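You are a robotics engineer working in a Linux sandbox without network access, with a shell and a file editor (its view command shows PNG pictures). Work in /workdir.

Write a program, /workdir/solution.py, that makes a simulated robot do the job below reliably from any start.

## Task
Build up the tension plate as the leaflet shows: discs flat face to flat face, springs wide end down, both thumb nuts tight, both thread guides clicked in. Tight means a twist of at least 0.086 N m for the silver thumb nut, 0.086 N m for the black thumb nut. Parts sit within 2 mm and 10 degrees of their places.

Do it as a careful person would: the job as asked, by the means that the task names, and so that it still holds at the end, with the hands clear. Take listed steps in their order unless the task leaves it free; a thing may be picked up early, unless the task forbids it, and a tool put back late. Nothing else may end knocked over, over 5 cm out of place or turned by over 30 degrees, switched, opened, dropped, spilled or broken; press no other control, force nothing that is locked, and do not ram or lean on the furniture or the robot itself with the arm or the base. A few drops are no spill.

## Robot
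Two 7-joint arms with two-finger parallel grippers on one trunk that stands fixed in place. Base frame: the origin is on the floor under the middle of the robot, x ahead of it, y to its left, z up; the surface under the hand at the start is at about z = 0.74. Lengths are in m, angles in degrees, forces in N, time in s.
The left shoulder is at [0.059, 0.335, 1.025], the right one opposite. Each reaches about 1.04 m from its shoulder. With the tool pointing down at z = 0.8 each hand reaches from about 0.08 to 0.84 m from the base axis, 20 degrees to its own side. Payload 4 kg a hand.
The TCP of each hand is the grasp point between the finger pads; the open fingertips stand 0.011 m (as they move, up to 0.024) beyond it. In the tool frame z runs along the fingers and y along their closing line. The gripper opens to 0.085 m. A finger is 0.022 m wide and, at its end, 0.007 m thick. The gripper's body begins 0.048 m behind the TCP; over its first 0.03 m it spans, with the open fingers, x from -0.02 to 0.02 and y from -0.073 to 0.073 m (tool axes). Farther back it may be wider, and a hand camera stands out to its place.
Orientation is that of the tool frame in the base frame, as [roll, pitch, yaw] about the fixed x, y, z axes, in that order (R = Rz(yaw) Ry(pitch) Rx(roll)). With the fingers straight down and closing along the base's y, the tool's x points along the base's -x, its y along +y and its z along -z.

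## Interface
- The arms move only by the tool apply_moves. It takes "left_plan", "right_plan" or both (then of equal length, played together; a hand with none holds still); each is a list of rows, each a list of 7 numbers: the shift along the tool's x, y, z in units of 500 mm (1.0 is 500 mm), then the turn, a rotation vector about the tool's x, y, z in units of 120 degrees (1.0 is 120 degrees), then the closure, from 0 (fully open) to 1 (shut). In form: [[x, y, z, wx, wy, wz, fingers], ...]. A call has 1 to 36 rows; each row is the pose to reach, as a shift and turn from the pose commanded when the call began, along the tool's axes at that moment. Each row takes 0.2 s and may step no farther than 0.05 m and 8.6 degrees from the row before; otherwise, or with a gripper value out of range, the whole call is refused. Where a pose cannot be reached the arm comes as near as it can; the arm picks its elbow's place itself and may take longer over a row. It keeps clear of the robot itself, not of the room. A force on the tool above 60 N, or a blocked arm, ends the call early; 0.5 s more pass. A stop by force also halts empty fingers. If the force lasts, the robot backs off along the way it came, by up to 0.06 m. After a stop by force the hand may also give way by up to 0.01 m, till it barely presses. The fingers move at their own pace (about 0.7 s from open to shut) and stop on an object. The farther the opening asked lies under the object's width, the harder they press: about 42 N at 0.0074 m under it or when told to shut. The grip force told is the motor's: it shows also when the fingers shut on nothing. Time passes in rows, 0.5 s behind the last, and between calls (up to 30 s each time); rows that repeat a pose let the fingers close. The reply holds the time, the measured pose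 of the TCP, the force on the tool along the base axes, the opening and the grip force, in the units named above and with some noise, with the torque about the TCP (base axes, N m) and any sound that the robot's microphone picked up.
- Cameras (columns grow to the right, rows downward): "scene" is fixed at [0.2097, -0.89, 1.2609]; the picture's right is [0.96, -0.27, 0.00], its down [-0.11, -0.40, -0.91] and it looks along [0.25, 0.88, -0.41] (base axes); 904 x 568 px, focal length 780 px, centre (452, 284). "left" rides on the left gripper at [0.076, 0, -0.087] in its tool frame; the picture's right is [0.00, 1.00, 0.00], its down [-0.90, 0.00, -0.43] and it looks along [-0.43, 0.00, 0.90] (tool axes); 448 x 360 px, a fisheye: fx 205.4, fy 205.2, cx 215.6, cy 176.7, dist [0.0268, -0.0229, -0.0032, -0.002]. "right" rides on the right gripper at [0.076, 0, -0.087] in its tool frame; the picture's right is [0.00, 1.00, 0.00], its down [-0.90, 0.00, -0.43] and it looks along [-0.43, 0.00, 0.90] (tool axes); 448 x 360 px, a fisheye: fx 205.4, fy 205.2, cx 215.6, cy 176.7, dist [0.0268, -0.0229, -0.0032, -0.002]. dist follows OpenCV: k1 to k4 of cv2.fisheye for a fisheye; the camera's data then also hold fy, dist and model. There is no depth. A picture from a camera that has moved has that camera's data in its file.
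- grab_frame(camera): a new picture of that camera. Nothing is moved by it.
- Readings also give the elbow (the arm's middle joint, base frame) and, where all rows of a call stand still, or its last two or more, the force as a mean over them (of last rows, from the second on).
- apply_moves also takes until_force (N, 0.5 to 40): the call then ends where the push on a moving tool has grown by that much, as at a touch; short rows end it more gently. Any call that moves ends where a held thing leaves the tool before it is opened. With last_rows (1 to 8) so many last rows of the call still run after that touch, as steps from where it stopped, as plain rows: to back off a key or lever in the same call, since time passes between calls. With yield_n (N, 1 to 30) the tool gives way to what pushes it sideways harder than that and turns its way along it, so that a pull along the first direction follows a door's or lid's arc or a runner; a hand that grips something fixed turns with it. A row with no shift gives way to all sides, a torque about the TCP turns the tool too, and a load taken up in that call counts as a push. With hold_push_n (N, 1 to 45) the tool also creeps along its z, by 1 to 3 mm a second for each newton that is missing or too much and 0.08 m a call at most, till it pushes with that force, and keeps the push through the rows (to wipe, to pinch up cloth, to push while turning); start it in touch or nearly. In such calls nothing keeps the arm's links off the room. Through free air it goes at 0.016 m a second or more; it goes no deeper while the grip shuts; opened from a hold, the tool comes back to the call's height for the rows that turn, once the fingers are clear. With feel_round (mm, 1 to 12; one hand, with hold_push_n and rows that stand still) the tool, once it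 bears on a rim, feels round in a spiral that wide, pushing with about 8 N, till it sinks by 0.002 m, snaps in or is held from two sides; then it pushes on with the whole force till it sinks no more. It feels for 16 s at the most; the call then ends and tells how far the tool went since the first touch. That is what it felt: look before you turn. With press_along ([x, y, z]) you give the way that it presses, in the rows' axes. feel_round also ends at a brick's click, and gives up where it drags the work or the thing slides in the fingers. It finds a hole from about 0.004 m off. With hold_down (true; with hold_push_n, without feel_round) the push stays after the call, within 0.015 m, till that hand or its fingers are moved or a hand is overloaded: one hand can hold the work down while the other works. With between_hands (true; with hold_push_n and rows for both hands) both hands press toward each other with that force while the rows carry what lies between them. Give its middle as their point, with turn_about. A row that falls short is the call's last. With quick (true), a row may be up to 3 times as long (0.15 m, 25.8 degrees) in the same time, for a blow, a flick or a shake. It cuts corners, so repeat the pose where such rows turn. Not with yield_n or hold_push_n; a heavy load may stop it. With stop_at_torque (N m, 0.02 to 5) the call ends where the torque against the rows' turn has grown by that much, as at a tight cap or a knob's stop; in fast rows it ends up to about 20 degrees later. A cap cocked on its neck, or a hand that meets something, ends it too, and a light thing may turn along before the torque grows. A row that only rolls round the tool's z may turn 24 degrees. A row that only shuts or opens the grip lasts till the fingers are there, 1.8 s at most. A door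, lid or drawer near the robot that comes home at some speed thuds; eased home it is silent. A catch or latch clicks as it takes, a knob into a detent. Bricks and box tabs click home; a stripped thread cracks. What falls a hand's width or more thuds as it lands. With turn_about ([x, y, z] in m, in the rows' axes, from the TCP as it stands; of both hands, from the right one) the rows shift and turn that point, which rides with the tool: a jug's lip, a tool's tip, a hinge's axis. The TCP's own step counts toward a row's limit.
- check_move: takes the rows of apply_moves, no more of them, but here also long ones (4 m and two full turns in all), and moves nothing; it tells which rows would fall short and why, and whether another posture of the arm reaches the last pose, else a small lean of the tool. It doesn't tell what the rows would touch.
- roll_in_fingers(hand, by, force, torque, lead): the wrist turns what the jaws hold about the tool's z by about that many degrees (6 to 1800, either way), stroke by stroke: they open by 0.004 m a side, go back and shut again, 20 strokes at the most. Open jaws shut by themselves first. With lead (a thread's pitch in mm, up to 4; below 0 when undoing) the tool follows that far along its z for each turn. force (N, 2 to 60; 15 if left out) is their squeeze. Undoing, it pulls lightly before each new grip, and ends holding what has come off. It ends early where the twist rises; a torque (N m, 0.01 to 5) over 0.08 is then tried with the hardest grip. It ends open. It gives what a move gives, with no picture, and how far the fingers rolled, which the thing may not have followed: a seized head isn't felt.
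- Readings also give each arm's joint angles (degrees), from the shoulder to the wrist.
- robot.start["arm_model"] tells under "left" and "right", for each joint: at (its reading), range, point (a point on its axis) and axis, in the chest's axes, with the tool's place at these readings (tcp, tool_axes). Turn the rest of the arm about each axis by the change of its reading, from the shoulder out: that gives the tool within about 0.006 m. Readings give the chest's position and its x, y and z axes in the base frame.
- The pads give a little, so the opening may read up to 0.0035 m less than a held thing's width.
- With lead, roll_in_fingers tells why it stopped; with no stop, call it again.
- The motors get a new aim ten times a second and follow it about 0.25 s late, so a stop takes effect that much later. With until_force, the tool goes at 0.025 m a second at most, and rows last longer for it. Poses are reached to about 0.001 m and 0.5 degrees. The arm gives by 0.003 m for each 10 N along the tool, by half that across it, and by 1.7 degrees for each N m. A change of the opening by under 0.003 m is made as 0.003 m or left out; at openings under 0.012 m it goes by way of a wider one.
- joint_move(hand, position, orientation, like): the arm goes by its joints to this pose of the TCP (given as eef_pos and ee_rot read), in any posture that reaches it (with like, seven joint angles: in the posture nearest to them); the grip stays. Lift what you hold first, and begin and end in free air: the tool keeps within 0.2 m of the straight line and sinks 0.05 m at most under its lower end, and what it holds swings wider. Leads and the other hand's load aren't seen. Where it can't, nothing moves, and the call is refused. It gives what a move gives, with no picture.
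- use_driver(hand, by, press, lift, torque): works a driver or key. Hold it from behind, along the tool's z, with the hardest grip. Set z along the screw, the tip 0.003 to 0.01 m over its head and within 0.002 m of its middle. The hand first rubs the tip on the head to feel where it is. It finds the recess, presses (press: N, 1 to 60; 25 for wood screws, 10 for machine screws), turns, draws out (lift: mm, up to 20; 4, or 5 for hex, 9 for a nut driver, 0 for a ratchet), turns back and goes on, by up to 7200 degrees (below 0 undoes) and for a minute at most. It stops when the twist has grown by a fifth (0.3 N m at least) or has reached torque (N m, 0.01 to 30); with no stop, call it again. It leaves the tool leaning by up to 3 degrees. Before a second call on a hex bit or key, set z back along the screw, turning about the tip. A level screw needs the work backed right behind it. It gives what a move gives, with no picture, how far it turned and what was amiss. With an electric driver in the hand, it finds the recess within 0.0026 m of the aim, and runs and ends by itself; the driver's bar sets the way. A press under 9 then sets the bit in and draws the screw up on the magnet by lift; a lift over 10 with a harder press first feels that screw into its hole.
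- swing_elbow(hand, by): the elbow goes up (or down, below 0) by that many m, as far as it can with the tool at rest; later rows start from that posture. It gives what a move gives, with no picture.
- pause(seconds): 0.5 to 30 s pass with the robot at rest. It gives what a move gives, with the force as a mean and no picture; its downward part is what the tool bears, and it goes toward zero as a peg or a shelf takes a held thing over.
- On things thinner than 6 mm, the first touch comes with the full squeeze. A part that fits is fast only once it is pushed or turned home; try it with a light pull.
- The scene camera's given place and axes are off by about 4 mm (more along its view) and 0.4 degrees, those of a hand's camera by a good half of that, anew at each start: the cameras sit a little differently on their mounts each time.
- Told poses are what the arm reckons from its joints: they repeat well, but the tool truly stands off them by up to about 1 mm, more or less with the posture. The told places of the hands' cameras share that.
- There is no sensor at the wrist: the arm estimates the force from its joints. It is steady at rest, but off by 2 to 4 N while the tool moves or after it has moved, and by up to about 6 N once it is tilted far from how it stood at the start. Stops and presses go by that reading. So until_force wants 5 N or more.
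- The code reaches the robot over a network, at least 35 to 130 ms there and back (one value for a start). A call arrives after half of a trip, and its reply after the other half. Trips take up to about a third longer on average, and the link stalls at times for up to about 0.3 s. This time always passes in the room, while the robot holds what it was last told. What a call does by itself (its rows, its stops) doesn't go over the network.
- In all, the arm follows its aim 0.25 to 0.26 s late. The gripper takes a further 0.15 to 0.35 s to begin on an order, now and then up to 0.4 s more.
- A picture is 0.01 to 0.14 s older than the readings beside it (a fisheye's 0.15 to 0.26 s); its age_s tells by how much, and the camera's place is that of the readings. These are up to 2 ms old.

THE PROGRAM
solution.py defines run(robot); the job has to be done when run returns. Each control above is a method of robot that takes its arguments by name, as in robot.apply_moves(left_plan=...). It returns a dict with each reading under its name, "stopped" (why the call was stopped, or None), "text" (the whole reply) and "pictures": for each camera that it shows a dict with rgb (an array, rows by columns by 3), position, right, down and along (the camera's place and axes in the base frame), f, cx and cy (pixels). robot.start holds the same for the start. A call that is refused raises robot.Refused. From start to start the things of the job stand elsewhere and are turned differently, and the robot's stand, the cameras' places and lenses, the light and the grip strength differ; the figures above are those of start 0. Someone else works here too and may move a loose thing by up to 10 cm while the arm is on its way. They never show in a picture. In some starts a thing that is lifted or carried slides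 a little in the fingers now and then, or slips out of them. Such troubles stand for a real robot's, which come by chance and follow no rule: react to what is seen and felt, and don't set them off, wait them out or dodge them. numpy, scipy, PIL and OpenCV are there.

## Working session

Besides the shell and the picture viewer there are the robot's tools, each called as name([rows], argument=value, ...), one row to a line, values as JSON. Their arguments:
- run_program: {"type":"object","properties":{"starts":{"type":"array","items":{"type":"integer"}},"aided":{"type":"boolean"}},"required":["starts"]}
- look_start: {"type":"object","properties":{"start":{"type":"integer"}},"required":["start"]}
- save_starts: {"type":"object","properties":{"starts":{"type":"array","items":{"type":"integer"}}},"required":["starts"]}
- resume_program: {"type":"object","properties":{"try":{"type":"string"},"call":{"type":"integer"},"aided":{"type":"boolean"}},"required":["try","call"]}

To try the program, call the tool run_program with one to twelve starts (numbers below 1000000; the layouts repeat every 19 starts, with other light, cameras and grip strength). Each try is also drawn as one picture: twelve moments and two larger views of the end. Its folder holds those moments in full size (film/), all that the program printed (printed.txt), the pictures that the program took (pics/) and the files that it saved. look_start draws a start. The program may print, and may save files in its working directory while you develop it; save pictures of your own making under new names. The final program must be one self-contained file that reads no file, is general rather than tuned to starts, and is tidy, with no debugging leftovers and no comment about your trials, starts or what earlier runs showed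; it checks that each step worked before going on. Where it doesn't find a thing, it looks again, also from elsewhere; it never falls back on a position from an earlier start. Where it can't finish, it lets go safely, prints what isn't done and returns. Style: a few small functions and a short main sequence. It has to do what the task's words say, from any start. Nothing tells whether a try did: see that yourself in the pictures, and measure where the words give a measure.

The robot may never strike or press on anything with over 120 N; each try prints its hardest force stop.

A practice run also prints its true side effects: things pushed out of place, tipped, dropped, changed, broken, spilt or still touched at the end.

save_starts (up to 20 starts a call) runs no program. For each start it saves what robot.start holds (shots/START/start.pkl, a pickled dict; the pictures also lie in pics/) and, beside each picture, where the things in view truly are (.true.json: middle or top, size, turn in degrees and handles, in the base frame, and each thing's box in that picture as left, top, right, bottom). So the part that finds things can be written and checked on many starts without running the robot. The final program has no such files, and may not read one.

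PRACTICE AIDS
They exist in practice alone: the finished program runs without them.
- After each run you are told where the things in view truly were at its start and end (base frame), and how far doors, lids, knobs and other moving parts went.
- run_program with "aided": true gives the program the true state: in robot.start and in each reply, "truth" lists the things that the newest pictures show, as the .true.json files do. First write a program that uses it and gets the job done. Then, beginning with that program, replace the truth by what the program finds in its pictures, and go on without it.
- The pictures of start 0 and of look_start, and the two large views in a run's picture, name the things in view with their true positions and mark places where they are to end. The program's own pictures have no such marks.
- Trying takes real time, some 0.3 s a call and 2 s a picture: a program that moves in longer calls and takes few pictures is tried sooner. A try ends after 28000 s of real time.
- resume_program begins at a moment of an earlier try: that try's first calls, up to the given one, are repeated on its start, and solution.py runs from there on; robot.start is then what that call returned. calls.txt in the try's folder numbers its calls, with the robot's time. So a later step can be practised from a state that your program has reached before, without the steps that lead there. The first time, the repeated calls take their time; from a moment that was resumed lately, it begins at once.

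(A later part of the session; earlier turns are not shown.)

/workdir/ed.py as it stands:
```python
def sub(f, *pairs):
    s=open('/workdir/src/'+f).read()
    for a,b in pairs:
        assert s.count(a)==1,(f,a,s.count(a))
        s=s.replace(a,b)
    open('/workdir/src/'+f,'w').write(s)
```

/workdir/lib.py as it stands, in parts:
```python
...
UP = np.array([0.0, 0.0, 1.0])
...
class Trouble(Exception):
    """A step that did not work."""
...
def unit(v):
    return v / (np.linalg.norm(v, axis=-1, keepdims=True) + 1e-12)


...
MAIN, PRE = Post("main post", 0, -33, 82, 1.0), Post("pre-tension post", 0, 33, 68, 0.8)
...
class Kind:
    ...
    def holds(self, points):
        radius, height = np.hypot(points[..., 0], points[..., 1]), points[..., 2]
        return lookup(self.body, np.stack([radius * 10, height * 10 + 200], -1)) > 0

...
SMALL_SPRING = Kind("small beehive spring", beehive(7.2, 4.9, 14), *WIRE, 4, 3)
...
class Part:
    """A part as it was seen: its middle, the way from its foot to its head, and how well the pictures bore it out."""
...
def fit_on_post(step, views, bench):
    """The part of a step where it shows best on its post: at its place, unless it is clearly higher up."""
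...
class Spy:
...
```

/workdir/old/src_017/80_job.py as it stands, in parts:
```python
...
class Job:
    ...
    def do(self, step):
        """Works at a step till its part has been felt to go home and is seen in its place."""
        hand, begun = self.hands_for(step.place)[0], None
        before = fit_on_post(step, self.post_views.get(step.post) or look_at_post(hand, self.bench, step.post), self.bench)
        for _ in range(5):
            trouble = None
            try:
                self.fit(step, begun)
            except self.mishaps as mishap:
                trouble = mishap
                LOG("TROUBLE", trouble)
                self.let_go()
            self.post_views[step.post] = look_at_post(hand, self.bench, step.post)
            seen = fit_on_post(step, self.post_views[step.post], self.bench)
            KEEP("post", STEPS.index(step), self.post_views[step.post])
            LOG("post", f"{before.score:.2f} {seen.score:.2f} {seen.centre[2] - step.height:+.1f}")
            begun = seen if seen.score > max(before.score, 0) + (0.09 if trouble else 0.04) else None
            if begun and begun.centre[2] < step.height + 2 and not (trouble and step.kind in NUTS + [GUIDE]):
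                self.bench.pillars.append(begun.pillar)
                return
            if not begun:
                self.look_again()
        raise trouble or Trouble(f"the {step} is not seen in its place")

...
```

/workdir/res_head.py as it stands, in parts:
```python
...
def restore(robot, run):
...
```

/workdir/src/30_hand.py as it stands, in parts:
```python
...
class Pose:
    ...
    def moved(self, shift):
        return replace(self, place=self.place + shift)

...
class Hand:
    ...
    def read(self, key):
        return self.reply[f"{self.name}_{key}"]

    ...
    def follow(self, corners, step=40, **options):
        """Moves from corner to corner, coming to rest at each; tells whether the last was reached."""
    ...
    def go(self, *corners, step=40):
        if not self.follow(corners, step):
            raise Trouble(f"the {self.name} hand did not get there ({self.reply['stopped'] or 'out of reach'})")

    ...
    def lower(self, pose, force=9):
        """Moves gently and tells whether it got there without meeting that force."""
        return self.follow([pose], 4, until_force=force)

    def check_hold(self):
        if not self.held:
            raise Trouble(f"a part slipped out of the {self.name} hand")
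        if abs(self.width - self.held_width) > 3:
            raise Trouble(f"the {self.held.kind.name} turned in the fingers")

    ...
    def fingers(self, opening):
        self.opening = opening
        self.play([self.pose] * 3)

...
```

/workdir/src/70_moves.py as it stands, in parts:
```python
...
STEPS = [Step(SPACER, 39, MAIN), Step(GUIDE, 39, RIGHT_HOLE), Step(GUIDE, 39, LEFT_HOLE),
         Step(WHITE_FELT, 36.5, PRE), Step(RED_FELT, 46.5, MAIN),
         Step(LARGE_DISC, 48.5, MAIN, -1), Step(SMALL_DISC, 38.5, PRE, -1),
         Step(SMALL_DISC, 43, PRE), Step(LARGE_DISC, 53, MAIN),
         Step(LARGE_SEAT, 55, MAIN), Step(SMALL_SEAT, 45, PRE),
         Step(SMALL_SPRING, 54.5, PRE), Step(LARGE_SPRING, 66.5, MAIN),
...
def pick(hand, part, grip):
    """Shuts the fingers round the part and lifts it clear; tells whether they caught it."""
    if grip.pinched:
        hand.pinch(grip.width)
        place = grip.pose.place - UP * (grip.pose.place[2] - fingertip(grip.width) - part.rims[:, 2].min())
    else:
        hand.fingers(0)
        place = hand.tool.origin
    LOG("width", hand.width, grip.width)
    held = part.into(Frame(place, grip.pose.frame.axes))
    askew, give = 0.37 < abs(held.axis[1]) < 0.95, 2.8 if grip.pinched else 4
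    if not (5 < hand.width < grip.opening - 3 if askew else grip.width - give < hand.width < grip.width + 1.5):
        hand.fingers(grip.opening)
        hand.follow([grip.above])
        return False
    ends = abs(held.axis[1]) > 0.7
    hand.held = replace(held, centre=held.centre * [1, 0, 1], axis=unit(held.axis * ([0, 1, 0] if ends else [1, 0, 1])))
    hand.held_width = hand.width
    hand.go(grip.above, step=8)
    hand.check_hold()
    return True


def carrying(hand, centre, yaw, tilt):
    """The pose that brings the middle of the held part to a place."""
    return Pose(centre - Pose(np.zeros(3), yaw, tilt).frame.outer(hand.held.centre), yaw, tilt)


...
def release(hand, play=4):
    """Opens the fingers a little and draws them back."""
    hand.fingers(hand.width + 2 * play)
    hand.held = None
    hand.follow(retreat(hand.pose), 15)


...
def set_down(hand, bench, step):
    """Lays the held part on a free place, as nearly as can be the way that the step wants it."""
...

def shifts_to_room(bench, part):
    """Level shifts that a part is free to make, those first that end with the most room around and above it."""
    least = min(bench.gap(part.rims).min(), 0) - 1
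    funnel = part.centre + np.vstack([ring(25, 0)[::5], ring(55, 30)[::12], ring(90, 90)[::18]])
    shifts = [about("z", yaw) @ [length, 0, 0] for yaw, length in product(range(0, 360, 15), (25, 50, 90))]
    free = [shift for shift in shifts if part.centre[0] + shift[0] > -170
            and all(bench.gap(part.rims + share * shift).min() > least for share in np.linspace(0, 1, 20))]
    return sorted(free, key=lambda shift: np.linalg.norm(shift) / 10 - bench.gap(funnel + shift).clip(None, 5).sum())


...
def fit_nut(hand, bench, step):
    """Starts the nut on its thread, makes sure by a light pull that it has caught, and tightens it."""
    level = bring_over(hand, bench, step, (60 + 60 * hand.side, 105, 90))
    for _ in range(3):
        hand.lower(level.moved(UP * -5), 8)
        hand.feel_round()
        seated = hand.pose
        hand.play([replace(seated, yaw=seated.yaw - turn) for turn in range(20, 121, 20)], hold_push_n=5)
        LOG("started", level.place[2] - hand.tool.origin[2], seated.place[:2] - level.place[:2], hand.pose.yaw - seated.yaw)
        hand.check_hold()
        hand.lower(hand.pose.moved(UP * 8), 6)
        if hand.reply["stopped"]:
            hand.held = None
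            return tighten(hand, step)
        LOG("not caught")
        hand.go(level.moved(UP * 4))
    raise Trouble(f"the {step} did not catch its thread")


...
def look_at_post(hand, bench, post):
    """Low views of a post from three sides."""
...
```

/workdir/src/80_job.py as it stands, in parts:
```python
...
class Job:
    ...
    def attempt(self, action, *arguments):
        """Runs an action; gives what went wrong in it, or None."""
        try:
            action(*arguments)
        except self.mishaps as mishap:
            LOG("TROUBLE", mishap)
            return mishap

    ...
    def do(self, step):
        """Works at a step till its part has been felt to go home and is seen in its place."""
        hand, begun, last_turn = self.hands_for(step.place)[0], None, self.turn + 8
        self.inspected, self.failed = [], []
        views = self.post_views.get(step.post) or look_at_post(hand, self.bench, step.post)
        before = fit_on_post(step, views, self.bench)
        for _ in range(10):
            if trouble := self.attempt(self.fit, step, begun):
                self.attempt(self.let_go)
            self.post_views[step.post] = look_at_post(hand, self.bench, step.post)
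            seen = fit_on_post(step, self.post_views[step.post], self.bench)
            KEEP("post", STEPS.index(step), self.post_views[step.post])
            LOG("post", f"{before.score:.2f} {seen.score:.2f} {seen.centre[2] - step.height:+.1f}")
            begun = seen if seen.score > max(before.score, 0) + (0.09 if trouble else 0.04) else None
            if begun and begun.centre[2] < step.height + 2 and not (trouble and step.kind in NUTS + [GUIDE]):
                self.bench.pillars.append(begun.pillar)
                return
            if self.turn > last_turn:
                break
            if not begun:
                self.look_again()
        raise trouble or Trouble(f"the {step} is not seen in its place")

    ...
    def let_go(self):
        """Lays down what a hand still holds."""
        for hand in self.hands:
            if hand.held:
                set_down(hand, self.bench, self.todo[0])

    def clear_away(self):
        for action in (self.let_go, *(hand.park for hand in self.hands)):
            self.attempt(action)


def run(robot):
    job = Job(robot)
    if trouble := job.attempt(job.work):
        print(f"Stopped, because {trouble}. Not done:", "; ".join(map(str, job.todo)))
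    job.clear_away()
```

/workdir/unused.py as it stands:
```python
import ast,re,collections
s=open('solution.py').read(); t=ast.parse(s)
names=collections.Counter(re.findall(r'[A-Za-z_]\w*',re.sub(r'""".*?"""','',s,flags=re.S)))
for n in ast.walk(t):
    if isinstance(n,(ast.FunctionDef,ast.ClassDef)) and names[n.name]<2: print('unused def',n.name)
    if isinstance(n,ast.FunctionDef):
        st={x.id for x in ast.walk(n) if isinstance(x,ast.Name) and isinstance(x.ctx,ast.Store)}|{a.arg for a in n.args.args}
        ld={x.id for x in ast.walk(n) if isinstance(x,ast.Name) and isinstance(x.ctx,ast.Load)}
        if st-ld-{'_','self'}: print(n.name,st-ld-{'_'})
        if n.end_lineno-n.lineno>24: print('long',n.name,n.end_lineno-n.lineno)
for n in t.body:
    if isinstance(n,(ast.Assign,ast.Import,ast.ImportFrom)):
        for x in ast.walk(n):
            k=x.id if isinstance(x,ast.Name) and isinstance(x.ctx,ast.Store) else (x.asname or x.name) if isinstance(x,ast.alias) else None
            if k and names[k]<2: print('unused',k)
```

View /tmp/o.png

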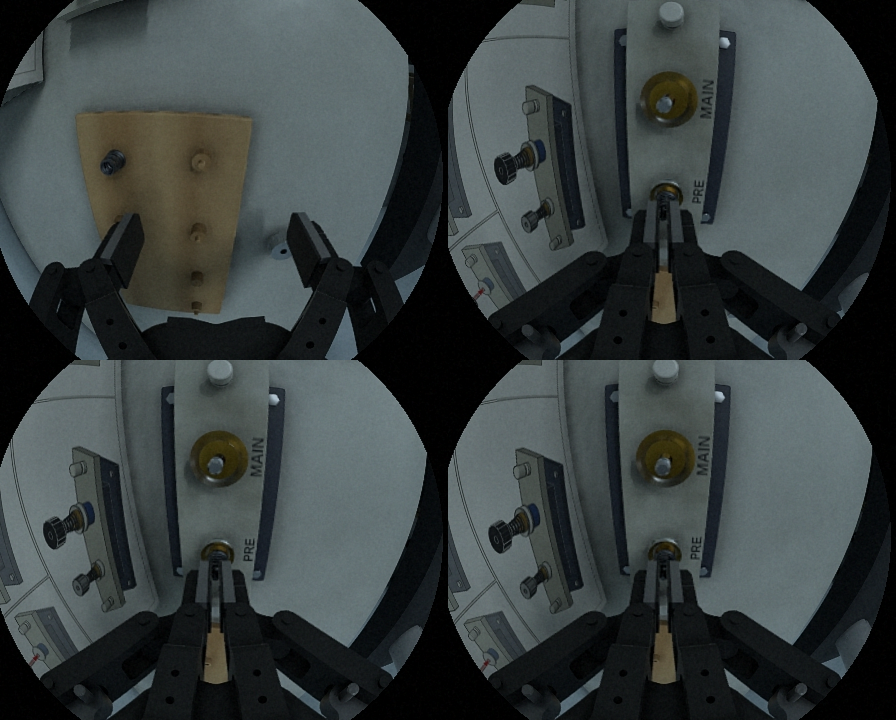

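```bash
cd /workdir && python3 - <<'EOF'
from ed import sub
sub('30_hand.py',
('''    def check_hold(self):
''','''    def is_held_back(self, pose, force):
        """Pulls gently toward a pose and tells whether it was stopped by that force."""
        self.lower(pose, force)
        return bool(self.reply["stopped"])

    def check_hold(self):
'''))
sub('70_moves.py',
('''        hand.lower(hand.pose.moved(UP * 8), 6)
        if hand.reply["stopped"]:
''','''        if hand.is_held_back(hand.pose.moved(UP * 8), 6):
'''),
('''    if not (5 < hand.width < grip.opening - 3 if askew else grip.width - give < hand.width < grip.width + 1.5):
        hand.fingers(grip.opening)
''','''    caught = 5 < hand.width < grip.opening - 3 if askew else grip.width - give < hand.width < grip.width + 1.5
    hand.held_width = hand.width
    if not caught or hand.is_held_back(grip.above, 20):
        hand.fingers(grip.opening)
'''),
('''    hand.held_width = hand.width
    hand.go(grip.above, step=8)
''',''),
('''def shifts_to_room(bench, part):
''','''def unload(hand, bench, step):
    """Lays down the held part; fingers that are shut on something fast, or on something unknown, just open."""
    if hand.held and not hand.is_held_back(hand.pose.moved(UP * 30), 12):
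        set_down(hand, bench, step)
    elif hand.held or hand.width > hand.opening + 1.5:
        release(hand)


def shifts_to_room(bench, part):
'''))
sub('80_job.py',
('''        """Lays down what a hand still holds."""
        for hand in self.hands:
            if hand.held:
                set_down(hand, self.bench, self.todo[0])

    def clear_away(self):
        for action in (self.let_go, *(hand.park for hand in self.hands)):
            self.attempt(action)
''','''        """Empties both hands, in up to three goes each."""
        for hand, _ in product(self.hands if self.todo else [], range(3)):
            self.attempt(unload, hand, self.bench, self.todo[0])

    def clear_away(self):
        self.let_go()
        for hand in self.hands:
            self.attempt(hand.park)
'''),
('''                self.attempt(self.let_go)
''','''                self.let_go()
'''))
EOF
sed -n '/^def pick/,/^def carrying(/p' src/70_moves.py; cat mkres.sh res_head.py; grep -E "^calib" runs/043_start1011/log.txt
```

```text
def pick(hand, part, grip):
    """Shuts the fingers round the part and lifts it clear; tells whether they caught it."""
    if grip.pinched:
        hand.pinch(grip.width)
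        place = grip.pose.place - UP * (grip.pose.place[2] - fingertip(grip.width) - part.rims[:, 2].min())
    else:
        hand.fingers(0)
        place = hand.tool.origin
    LOG("width", hand.width, grip.width)
    held = part.into(Frame(place, grip.pose.frame.axes))
    askew, give = 0.37 < abs(held.axis[1]) < 0.95, 2.8 if grip.pinched else 4
    caught = 5 < hand.width < grip.opening - 3 if askew else grip.width - give < hand.width < grip.width + 1.5
    hand.held_width = hand.width
    if not caught or hand.is_held_back(grip.above, 20):
        hand.fingers(grip.opening)
        hand.follow([grip.above])
        return False
    ends = abs(held.axis[1]) > 0.7
    hand.held = replace(held, centre=held.centre * [1, 0, 1], axis=unit(held.axis * ([0, 1, 0] if ends else [1, 0, 1])))
    hand.check_hold()
    return True


def carrying(hand, centre, yaw, tilt):
#!/bin/bash
# usage: mkres.sh RUN FIRSTSTEP NSTEPS : experiment that goes on with the job from a resumed moment
cat res_head.py > expr.py; cat >> expr.py <<EOT
def run(robot):
    robot = Spy(robot); job = restore(robot, '$1'); job.todo = STEPS[$2:]
    for h in job.hands: h.opening = h.width
    job.bench.pillars += [Part(s.kind, s.place, UP).pillar for s in STEPS[:$2]]
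    job.look_again()
    for _ in range($3):
        LOG("=====", job.todo[0])
        if t := job.attempt(job.do, job.todo[0]): print(t); break
        job.todo.pop(0)
EOT
./build.sh expr.py
import re as _re, glob as _glob
def restore(robot, run):
    robot.start.setdefault('arm_model', _pk.load(open(_glob.glob('/workdir/shots/*/start.pkl')[0], 'rb'))['arm_model'])
    job = Job(robot); L = open(f'/workdir/runs/{run}/log.txt').read().split('\n')
    for h in job.hands:
        x = [l for l in L if l.startswith('calib ' + h.name)][-1]; a = _re.findall(r'\[([^\]]*)\]', x)
        o = np.array(a[1].split(), float); h.mount = np.array(a[0].split(), float)
        h.plate = Frame.flat(o[0], o[1], float(x.split(']')[-1].split()[0]), o[2]); h.take_up()
    b, l = _pk.load(open(_glob.glob(f'/workdir/runs/{run}/k*_bench.pkl')[0], 'rb'))['info']
    job.bench = Bench([Frame(*x) for x in b], Frame(l[0], l[1] @ LEAFLET_LEAN.T))
    return job
def truth_of(name, hand):
    return [(hand.plate.inner(np.array(t['centre']) * 1000), t['yaw'], t.get('tilt')) for t in LAST if t['name'] == name]
calib right 16 [ 1.44  0.08 -0.2  -0.61  0.06 -0.06] [479.54  50.14 740.66] -0.09920382231681069
calib right 16 [ 1.72  0.23  0.71 -0.57 -0.02 -0.08] [479.65  50.16 739.73] -0.06929670729487737
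calib left 14 [-2.59  0.82  7.79 -0.17  0.02  0.2 ] [479.99  50.58 738.77] -0.06786055624273486
calib left 16 [-2.37  0.57  7.99 -0.28 -0.1   0.18] [479.87  50.8  739.13] -0.09448897789732716
```

```bash
cd /workdir && python3 - <<'EOF'
from ed import sub
sub('30_hand.py',
('''    def is_held_back(self, pose, force):
        """Pulls gently toward a pose and tells whether it was stopped by that force."""
        self.lower(pose, force)
        return bool(self.reply["stopped"])
''','''    def pull(self, pose, force):
        """Pulls gently and tells whether the part came along; one that stays against that force counts as put down."""
        self.lower(pose, force)
        if self.reply["stopped"]:
            self.held = None
        return bool(self.held)
'''))
s=open('src/70_moves.py').read()
a=s.index('    caught = 5 <'); b=s.index('def carrying(')
s=s[:a]+'''    if not (5 < hand.width < grip.opening - 3 if askew else grip.width - give < hand.width < grip.width + 1.5):
        hand.fingers(grip.opening)
        hand.follow([grip.above])
        return False
    squared = [0, 1, 0] if abs(held.axis[1]) > 0.7 else [1, 0, 1]
    hand.held, hand.held_width = Part(part.kind, held.centre * [1, 0, 1], unit(held.axis * squared)), hand.width
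    if not hand.pull(grip.above, 20):
        raise Trouble(f"the {part.kind.name} did not come up with the fingers")
    hand.check_hold()
    return True


'''+s[b:]
open('src/70_moves.py','w').write(s)
sub('70_moves.py',
('''        if hand.is_held_back(hand.pose.moved(UP * 8), 6):
            hand.held = None
''','''        if not hand.pull(hand.pose.moved(UP * 8), 6):
'''),
('''    if hand.held and not hand.is_held_back(hand.pose.moved(UP * 30), 12):
        set_down(hand, bench, step)
    elif hand.held or hand.width > hand.opening + 1.5:
''','''    if hand.held and hand.pull(hand.pose.moved(UP * 30), 12):
        set_down(hand, bench, step)
    elif hand.width > hand.opening + 1:
'''))
sub('80_job.py',
('product(self.hands if self.todo else [], range(3))','product(self.hands, range(3))'),
('''    def clear_away(self):
        self.let_go()
''','''    def clear_away(self):
'''),
('''    if trouble := job.attempt(job.work):
''','''    if trouble := job.attempt(job.work):
        job.let_go()
'''))
EOF
cat res_head.py > expr.py; cat >> expr.py <<'EOT'
def run(robot):
    print(robot.start["text"][-330:], robot.start["left_width"], robot.start["left_eef_pos"], robot.start["left_grip_force"])
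    robot = Spy(robot); job = restore(robot, '043_start1011'); job.todo = STEPS[11:]
    h = job.hands[1]; h.opening = 0; h.held = Part(SMALL_SPRING, np.array([0, 0, 18.]), -UP); h.held_width = 13.7
    job.bench.pillars += [Part(s.kind, s.place, UP).pillar for s in STEPS[:11]]
    job.let_go()
    s = fit_on_post(STEPS[11], look_at_post(h, job.bench, PRE), job.bench); print(s.score, s.centre)
EOT
./build.sh expr.py
```

```text
(no output)
```

resume_program(try="042_start1011", call=504)

```text
start 1011: the program ran to its end; ended at 966 s after 11 calls; force stops 0; side effects: none; picture: runs/044_start1011/film.png
truly, at the start (base frame, m): white felt washer middle [0.442, 0.41, 0.762], turned 85.0 degrees; small tension disc middle [0.437, 0.354, 0.759], turned 85.0 degrees; small tension disc middle [0.433, 0.298, 0.762], turned 85.0 degrees; small spring seat middle [0.428, 0.242, 0.762], turned 85.0 degrees; small beehive spring middle [0.485, 0.242, 0.757], turned 144.0 degrees; blue spacer barrel middle [0.331, -0.241, 0.745], turned 135.0 degrees; red felt washer middle [0.395, -0.116, 0.762], turned 90.0 degrees; large tension disc middle [0.395, -0.172, 0.759], turned 90.0 degrees; large tension disc middle [0.395, -0.228, 0.762], turned 90.0 degrees; large spring seat middle [0.395, -0.284, 0.762], turned 90.0 degrees; large beehive spring middle [0.456, -0.391, 0.749], turned 8.0 degrees; silver thumb nut middle [0.366, 0.319, 0.748], turned -152.0 degrees; thread guide middle [0.516, 0.393, 0.756], turned -178.0 degrees; black thumb nut middle [0.52, -0.376, 0.748], turned 145.0 degrees; thread guide middle [0.353, -0.052, 0.747], turned 57.0 degrees; peg board middle [0.465, 0.323, 0.752], turned -95.0 degrees
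truly, at the end (base frame, m): small tension disc middle [0.48, 0.083, 0.778], turned 89.0 degrees; small tension disc middle [0.48, 0.083, 0.783], turned 89.0 degrees; small spring seat middle [0.48, 0.083, 0.784], turned 85.0 degrees; small beehive spring middle [0.48, 0.083, 0.794], turned 175.0 degrees; blue spacer barrel middle [0.48, 0.017, 0.779], turned 135.0 degrees; large tension disc middle [0.48, 0.017, 0.788], turned 90.0 degrees; large tension disc middle [0.48, 0.017, 0.793], turned 90.0 degrees; large spring seat middle [0.48, 0.017, 0.794], turned 90.0 degrees; large beehive spring middle [0.456, -0.391, 0.749], turned 8.0 degrees; silver thumb nut middle [0.366, 0.319, 0.748], turned -152.0 degrees; thread guide middle [0.48, 0.132, 0.779], turned -160.0 degrees; black thumb nut middle [0.52, -0.376, 0.748], turned 145.0 degrees; thread guide middle [0.48, -0.032, 0.779], turned -90.0 degrees; leaflet middle [0.619, -0.028, 0.887], turned -87.0 degrees; peg board middle [0.465, 0.323, 0.752], turned -95.0 degrees; peg board middle [0.425, -0.2, 0.752], turned -90.0 degrees
.0, -2.5, 12.1, 118.1, 0.3, 64.1, 175.0]
right_elbow: [0.0431, -0.3349, 1.445]
left joints allow a turn about the tool's z of: [160.0, -290.0]
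the left tool went since the first touch: [0.0002, 0.0001, -0.0002]
chest position: [-0.0003, -0.0004, 1.025]
chest axes: [[1.0, 0.0, 0.0003], [0.0, 1.0, 0.0002], [-0.0003, -0.0002, 1.0]] 0.0044 [0.4803, 0.0835, 0.8252] 41.9
0.21147394018833698 [-0.6 33.  54.5]
```

```bash
cd /workdir && cat final.sh build.sh st.sh && ls old runs 2>/dev/null | tail -40
```

```text
#!/bin/bash
# the final build: src without its LOG and KEEP lines
cd /workdir; cat src/*.py | grep -v -E '^\s*(LOG|KEEP)\(' | sed -e :a -e '/^\n*$/{$d;N;ba' -e '}' > solution.py; python3 -c "import solution"; wc -l solution.py; grep -n -E 'LOG|KEEP' solution.py
#!/bin/bash
# usage: build.sh [experiment file]
cd /workdir; cat src/*.py > lib.py; cat dev_head.py >> lib.py; cp lib.py solution.py; [ -n "$1" ] && cat "$1" >> solution.py; python3 -c "import solution"
#!/bin/bash
# usage: st.sh NNN : one-line-per-event summary of a run
for d in $(ls -d runs/$1_* | sort -V); do
echo "${d#runs/}: $(grep -c '^post' $d/log.txt) posts, $(grep -c '^restage' $d/log.txt) restage, $(grep -c '^felt' $d/log.txt) felt, $(grep -c '^inspect' $d/log.txt) insp, $(ls $d | grep -c again) again, $(grep -c 'out of reach,' $d/log.txt) short, $(grep -c thud $d/log.txt) thud, t=$(grep -o '^#[0-9]* t=[0-9]*' $d/log.txt | tail -1) $(grep END $d/log.txt | cut -c1-13)"
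grep -E '^TROUBLE|Error' $d/log.txt | cut -c1-130 | sed 's/^/      /'
done
039_start93
039_start94
040_start100
040_start106
040_start110
040_start112
040_start113
040_start125
040_start38
040_start69
040_start77
040_start79
040_start81
040_start85
041_start119
041_start129
041_start132
041_start144
041_start163
041_start70
041_start80
041_start82
041_start83
041_start84
041_start86
041_start97
042_start1000
042_start1001
042_start1002
042_start1003
042_start1004
042_start1005
042_start1006
042_start1007
042_start1008
042_start1009
042_start1010
042_start1011
043_start1011
044_start1011
```

```bash
cd /workdir && ./final.sh && python3 unused.py; awk 'length>120' solution.py; wc -l solution.py; diff old/final_042.py solution.py
```

```text
1608 solution.py
1608 solution.py
319a320,326
>     def pull(self, pose, force):
>         """Pulls gently and tells whether the part came along; one that stays against that force counts as put down."""
>         self.lower(pose, force)
>         if self.reply["stopped"]:
>             self.held = None
>         return bool(self.held)
> 
1139,1142c1146,1149
<     ends = abs(held.axis[1]) > 0.7
<     hand.held = replace(held, centre=held.centre * [1, 0, 1], axis=unit(held.axis * ([0, 1, 0] if ends else [1, 0, 1])))
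<     hand.held_width = hand.width
<     hand.go(grip.above, step=8)
---
>     squared = [0, 1, 0] if abs(held.axis[1]) > 0.7 else [1, 0, 1]
>     hand.held, hand.held_width = Part(part.kind, held.centre * [1, 0, 1], unit(held.axis * squared)), hand.width
>     if not hand.pull(grip.above, 20):
>         raise Trouble(f"the {part.kind.name} did not come up with the fingers")
1220a1228,1235
> def unload(hand, bench, step):
>     """Lays down the held part; fingers that are shut on something fast, or on something unknown, just open."""
>     if hand.held and hand.pull(hand.pose.moved(UP * 30), 12):
>         set_down(hand, bench, step)
>     elif hand.width > hand.opening + 1:
>         release(hand)
> 
> 
1331,1333c1346
<         hand.lower(hand.pose.moved(UP * 8), 6)
<         if hand.reply["stopped"]:
<             hand.held = None
---
>         if not hand.pull(hand.pose.moved(UP * 8), 6):
1557c1570
<                 self.attempt(self.let_go)
---
>                 self.let_go()
1581,1584c1594,1596
<         """Lays down what a hand still holds."""
<         for hand in self.hands:
<             if hand.held:
<                 set_down(hand, self.bench, self.todo[0])
---
>         """Empties both hands, in up to three goes each."""
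>         for hand, _ in product(self.hands, range(3)):
>             self.attempt(unload, hand, self.bench, self.todo[0])
1587,1588c1599,1600
<         for action in (self.let_go, *(hand.park for hand in self.hands)):
<             self.attempt(action)
---
>         for hand in self.hands:
>             self.attempt(hand.park)
1593a1606
>         job.let_go()
```

```bash
cd /workdir && cp solution.py old/final_045.py && cp -r src old/src_045 && md5sum solution.py
```

```text
c4bbb184c940dc6eea8b0d0e9837c125  solution.py
```

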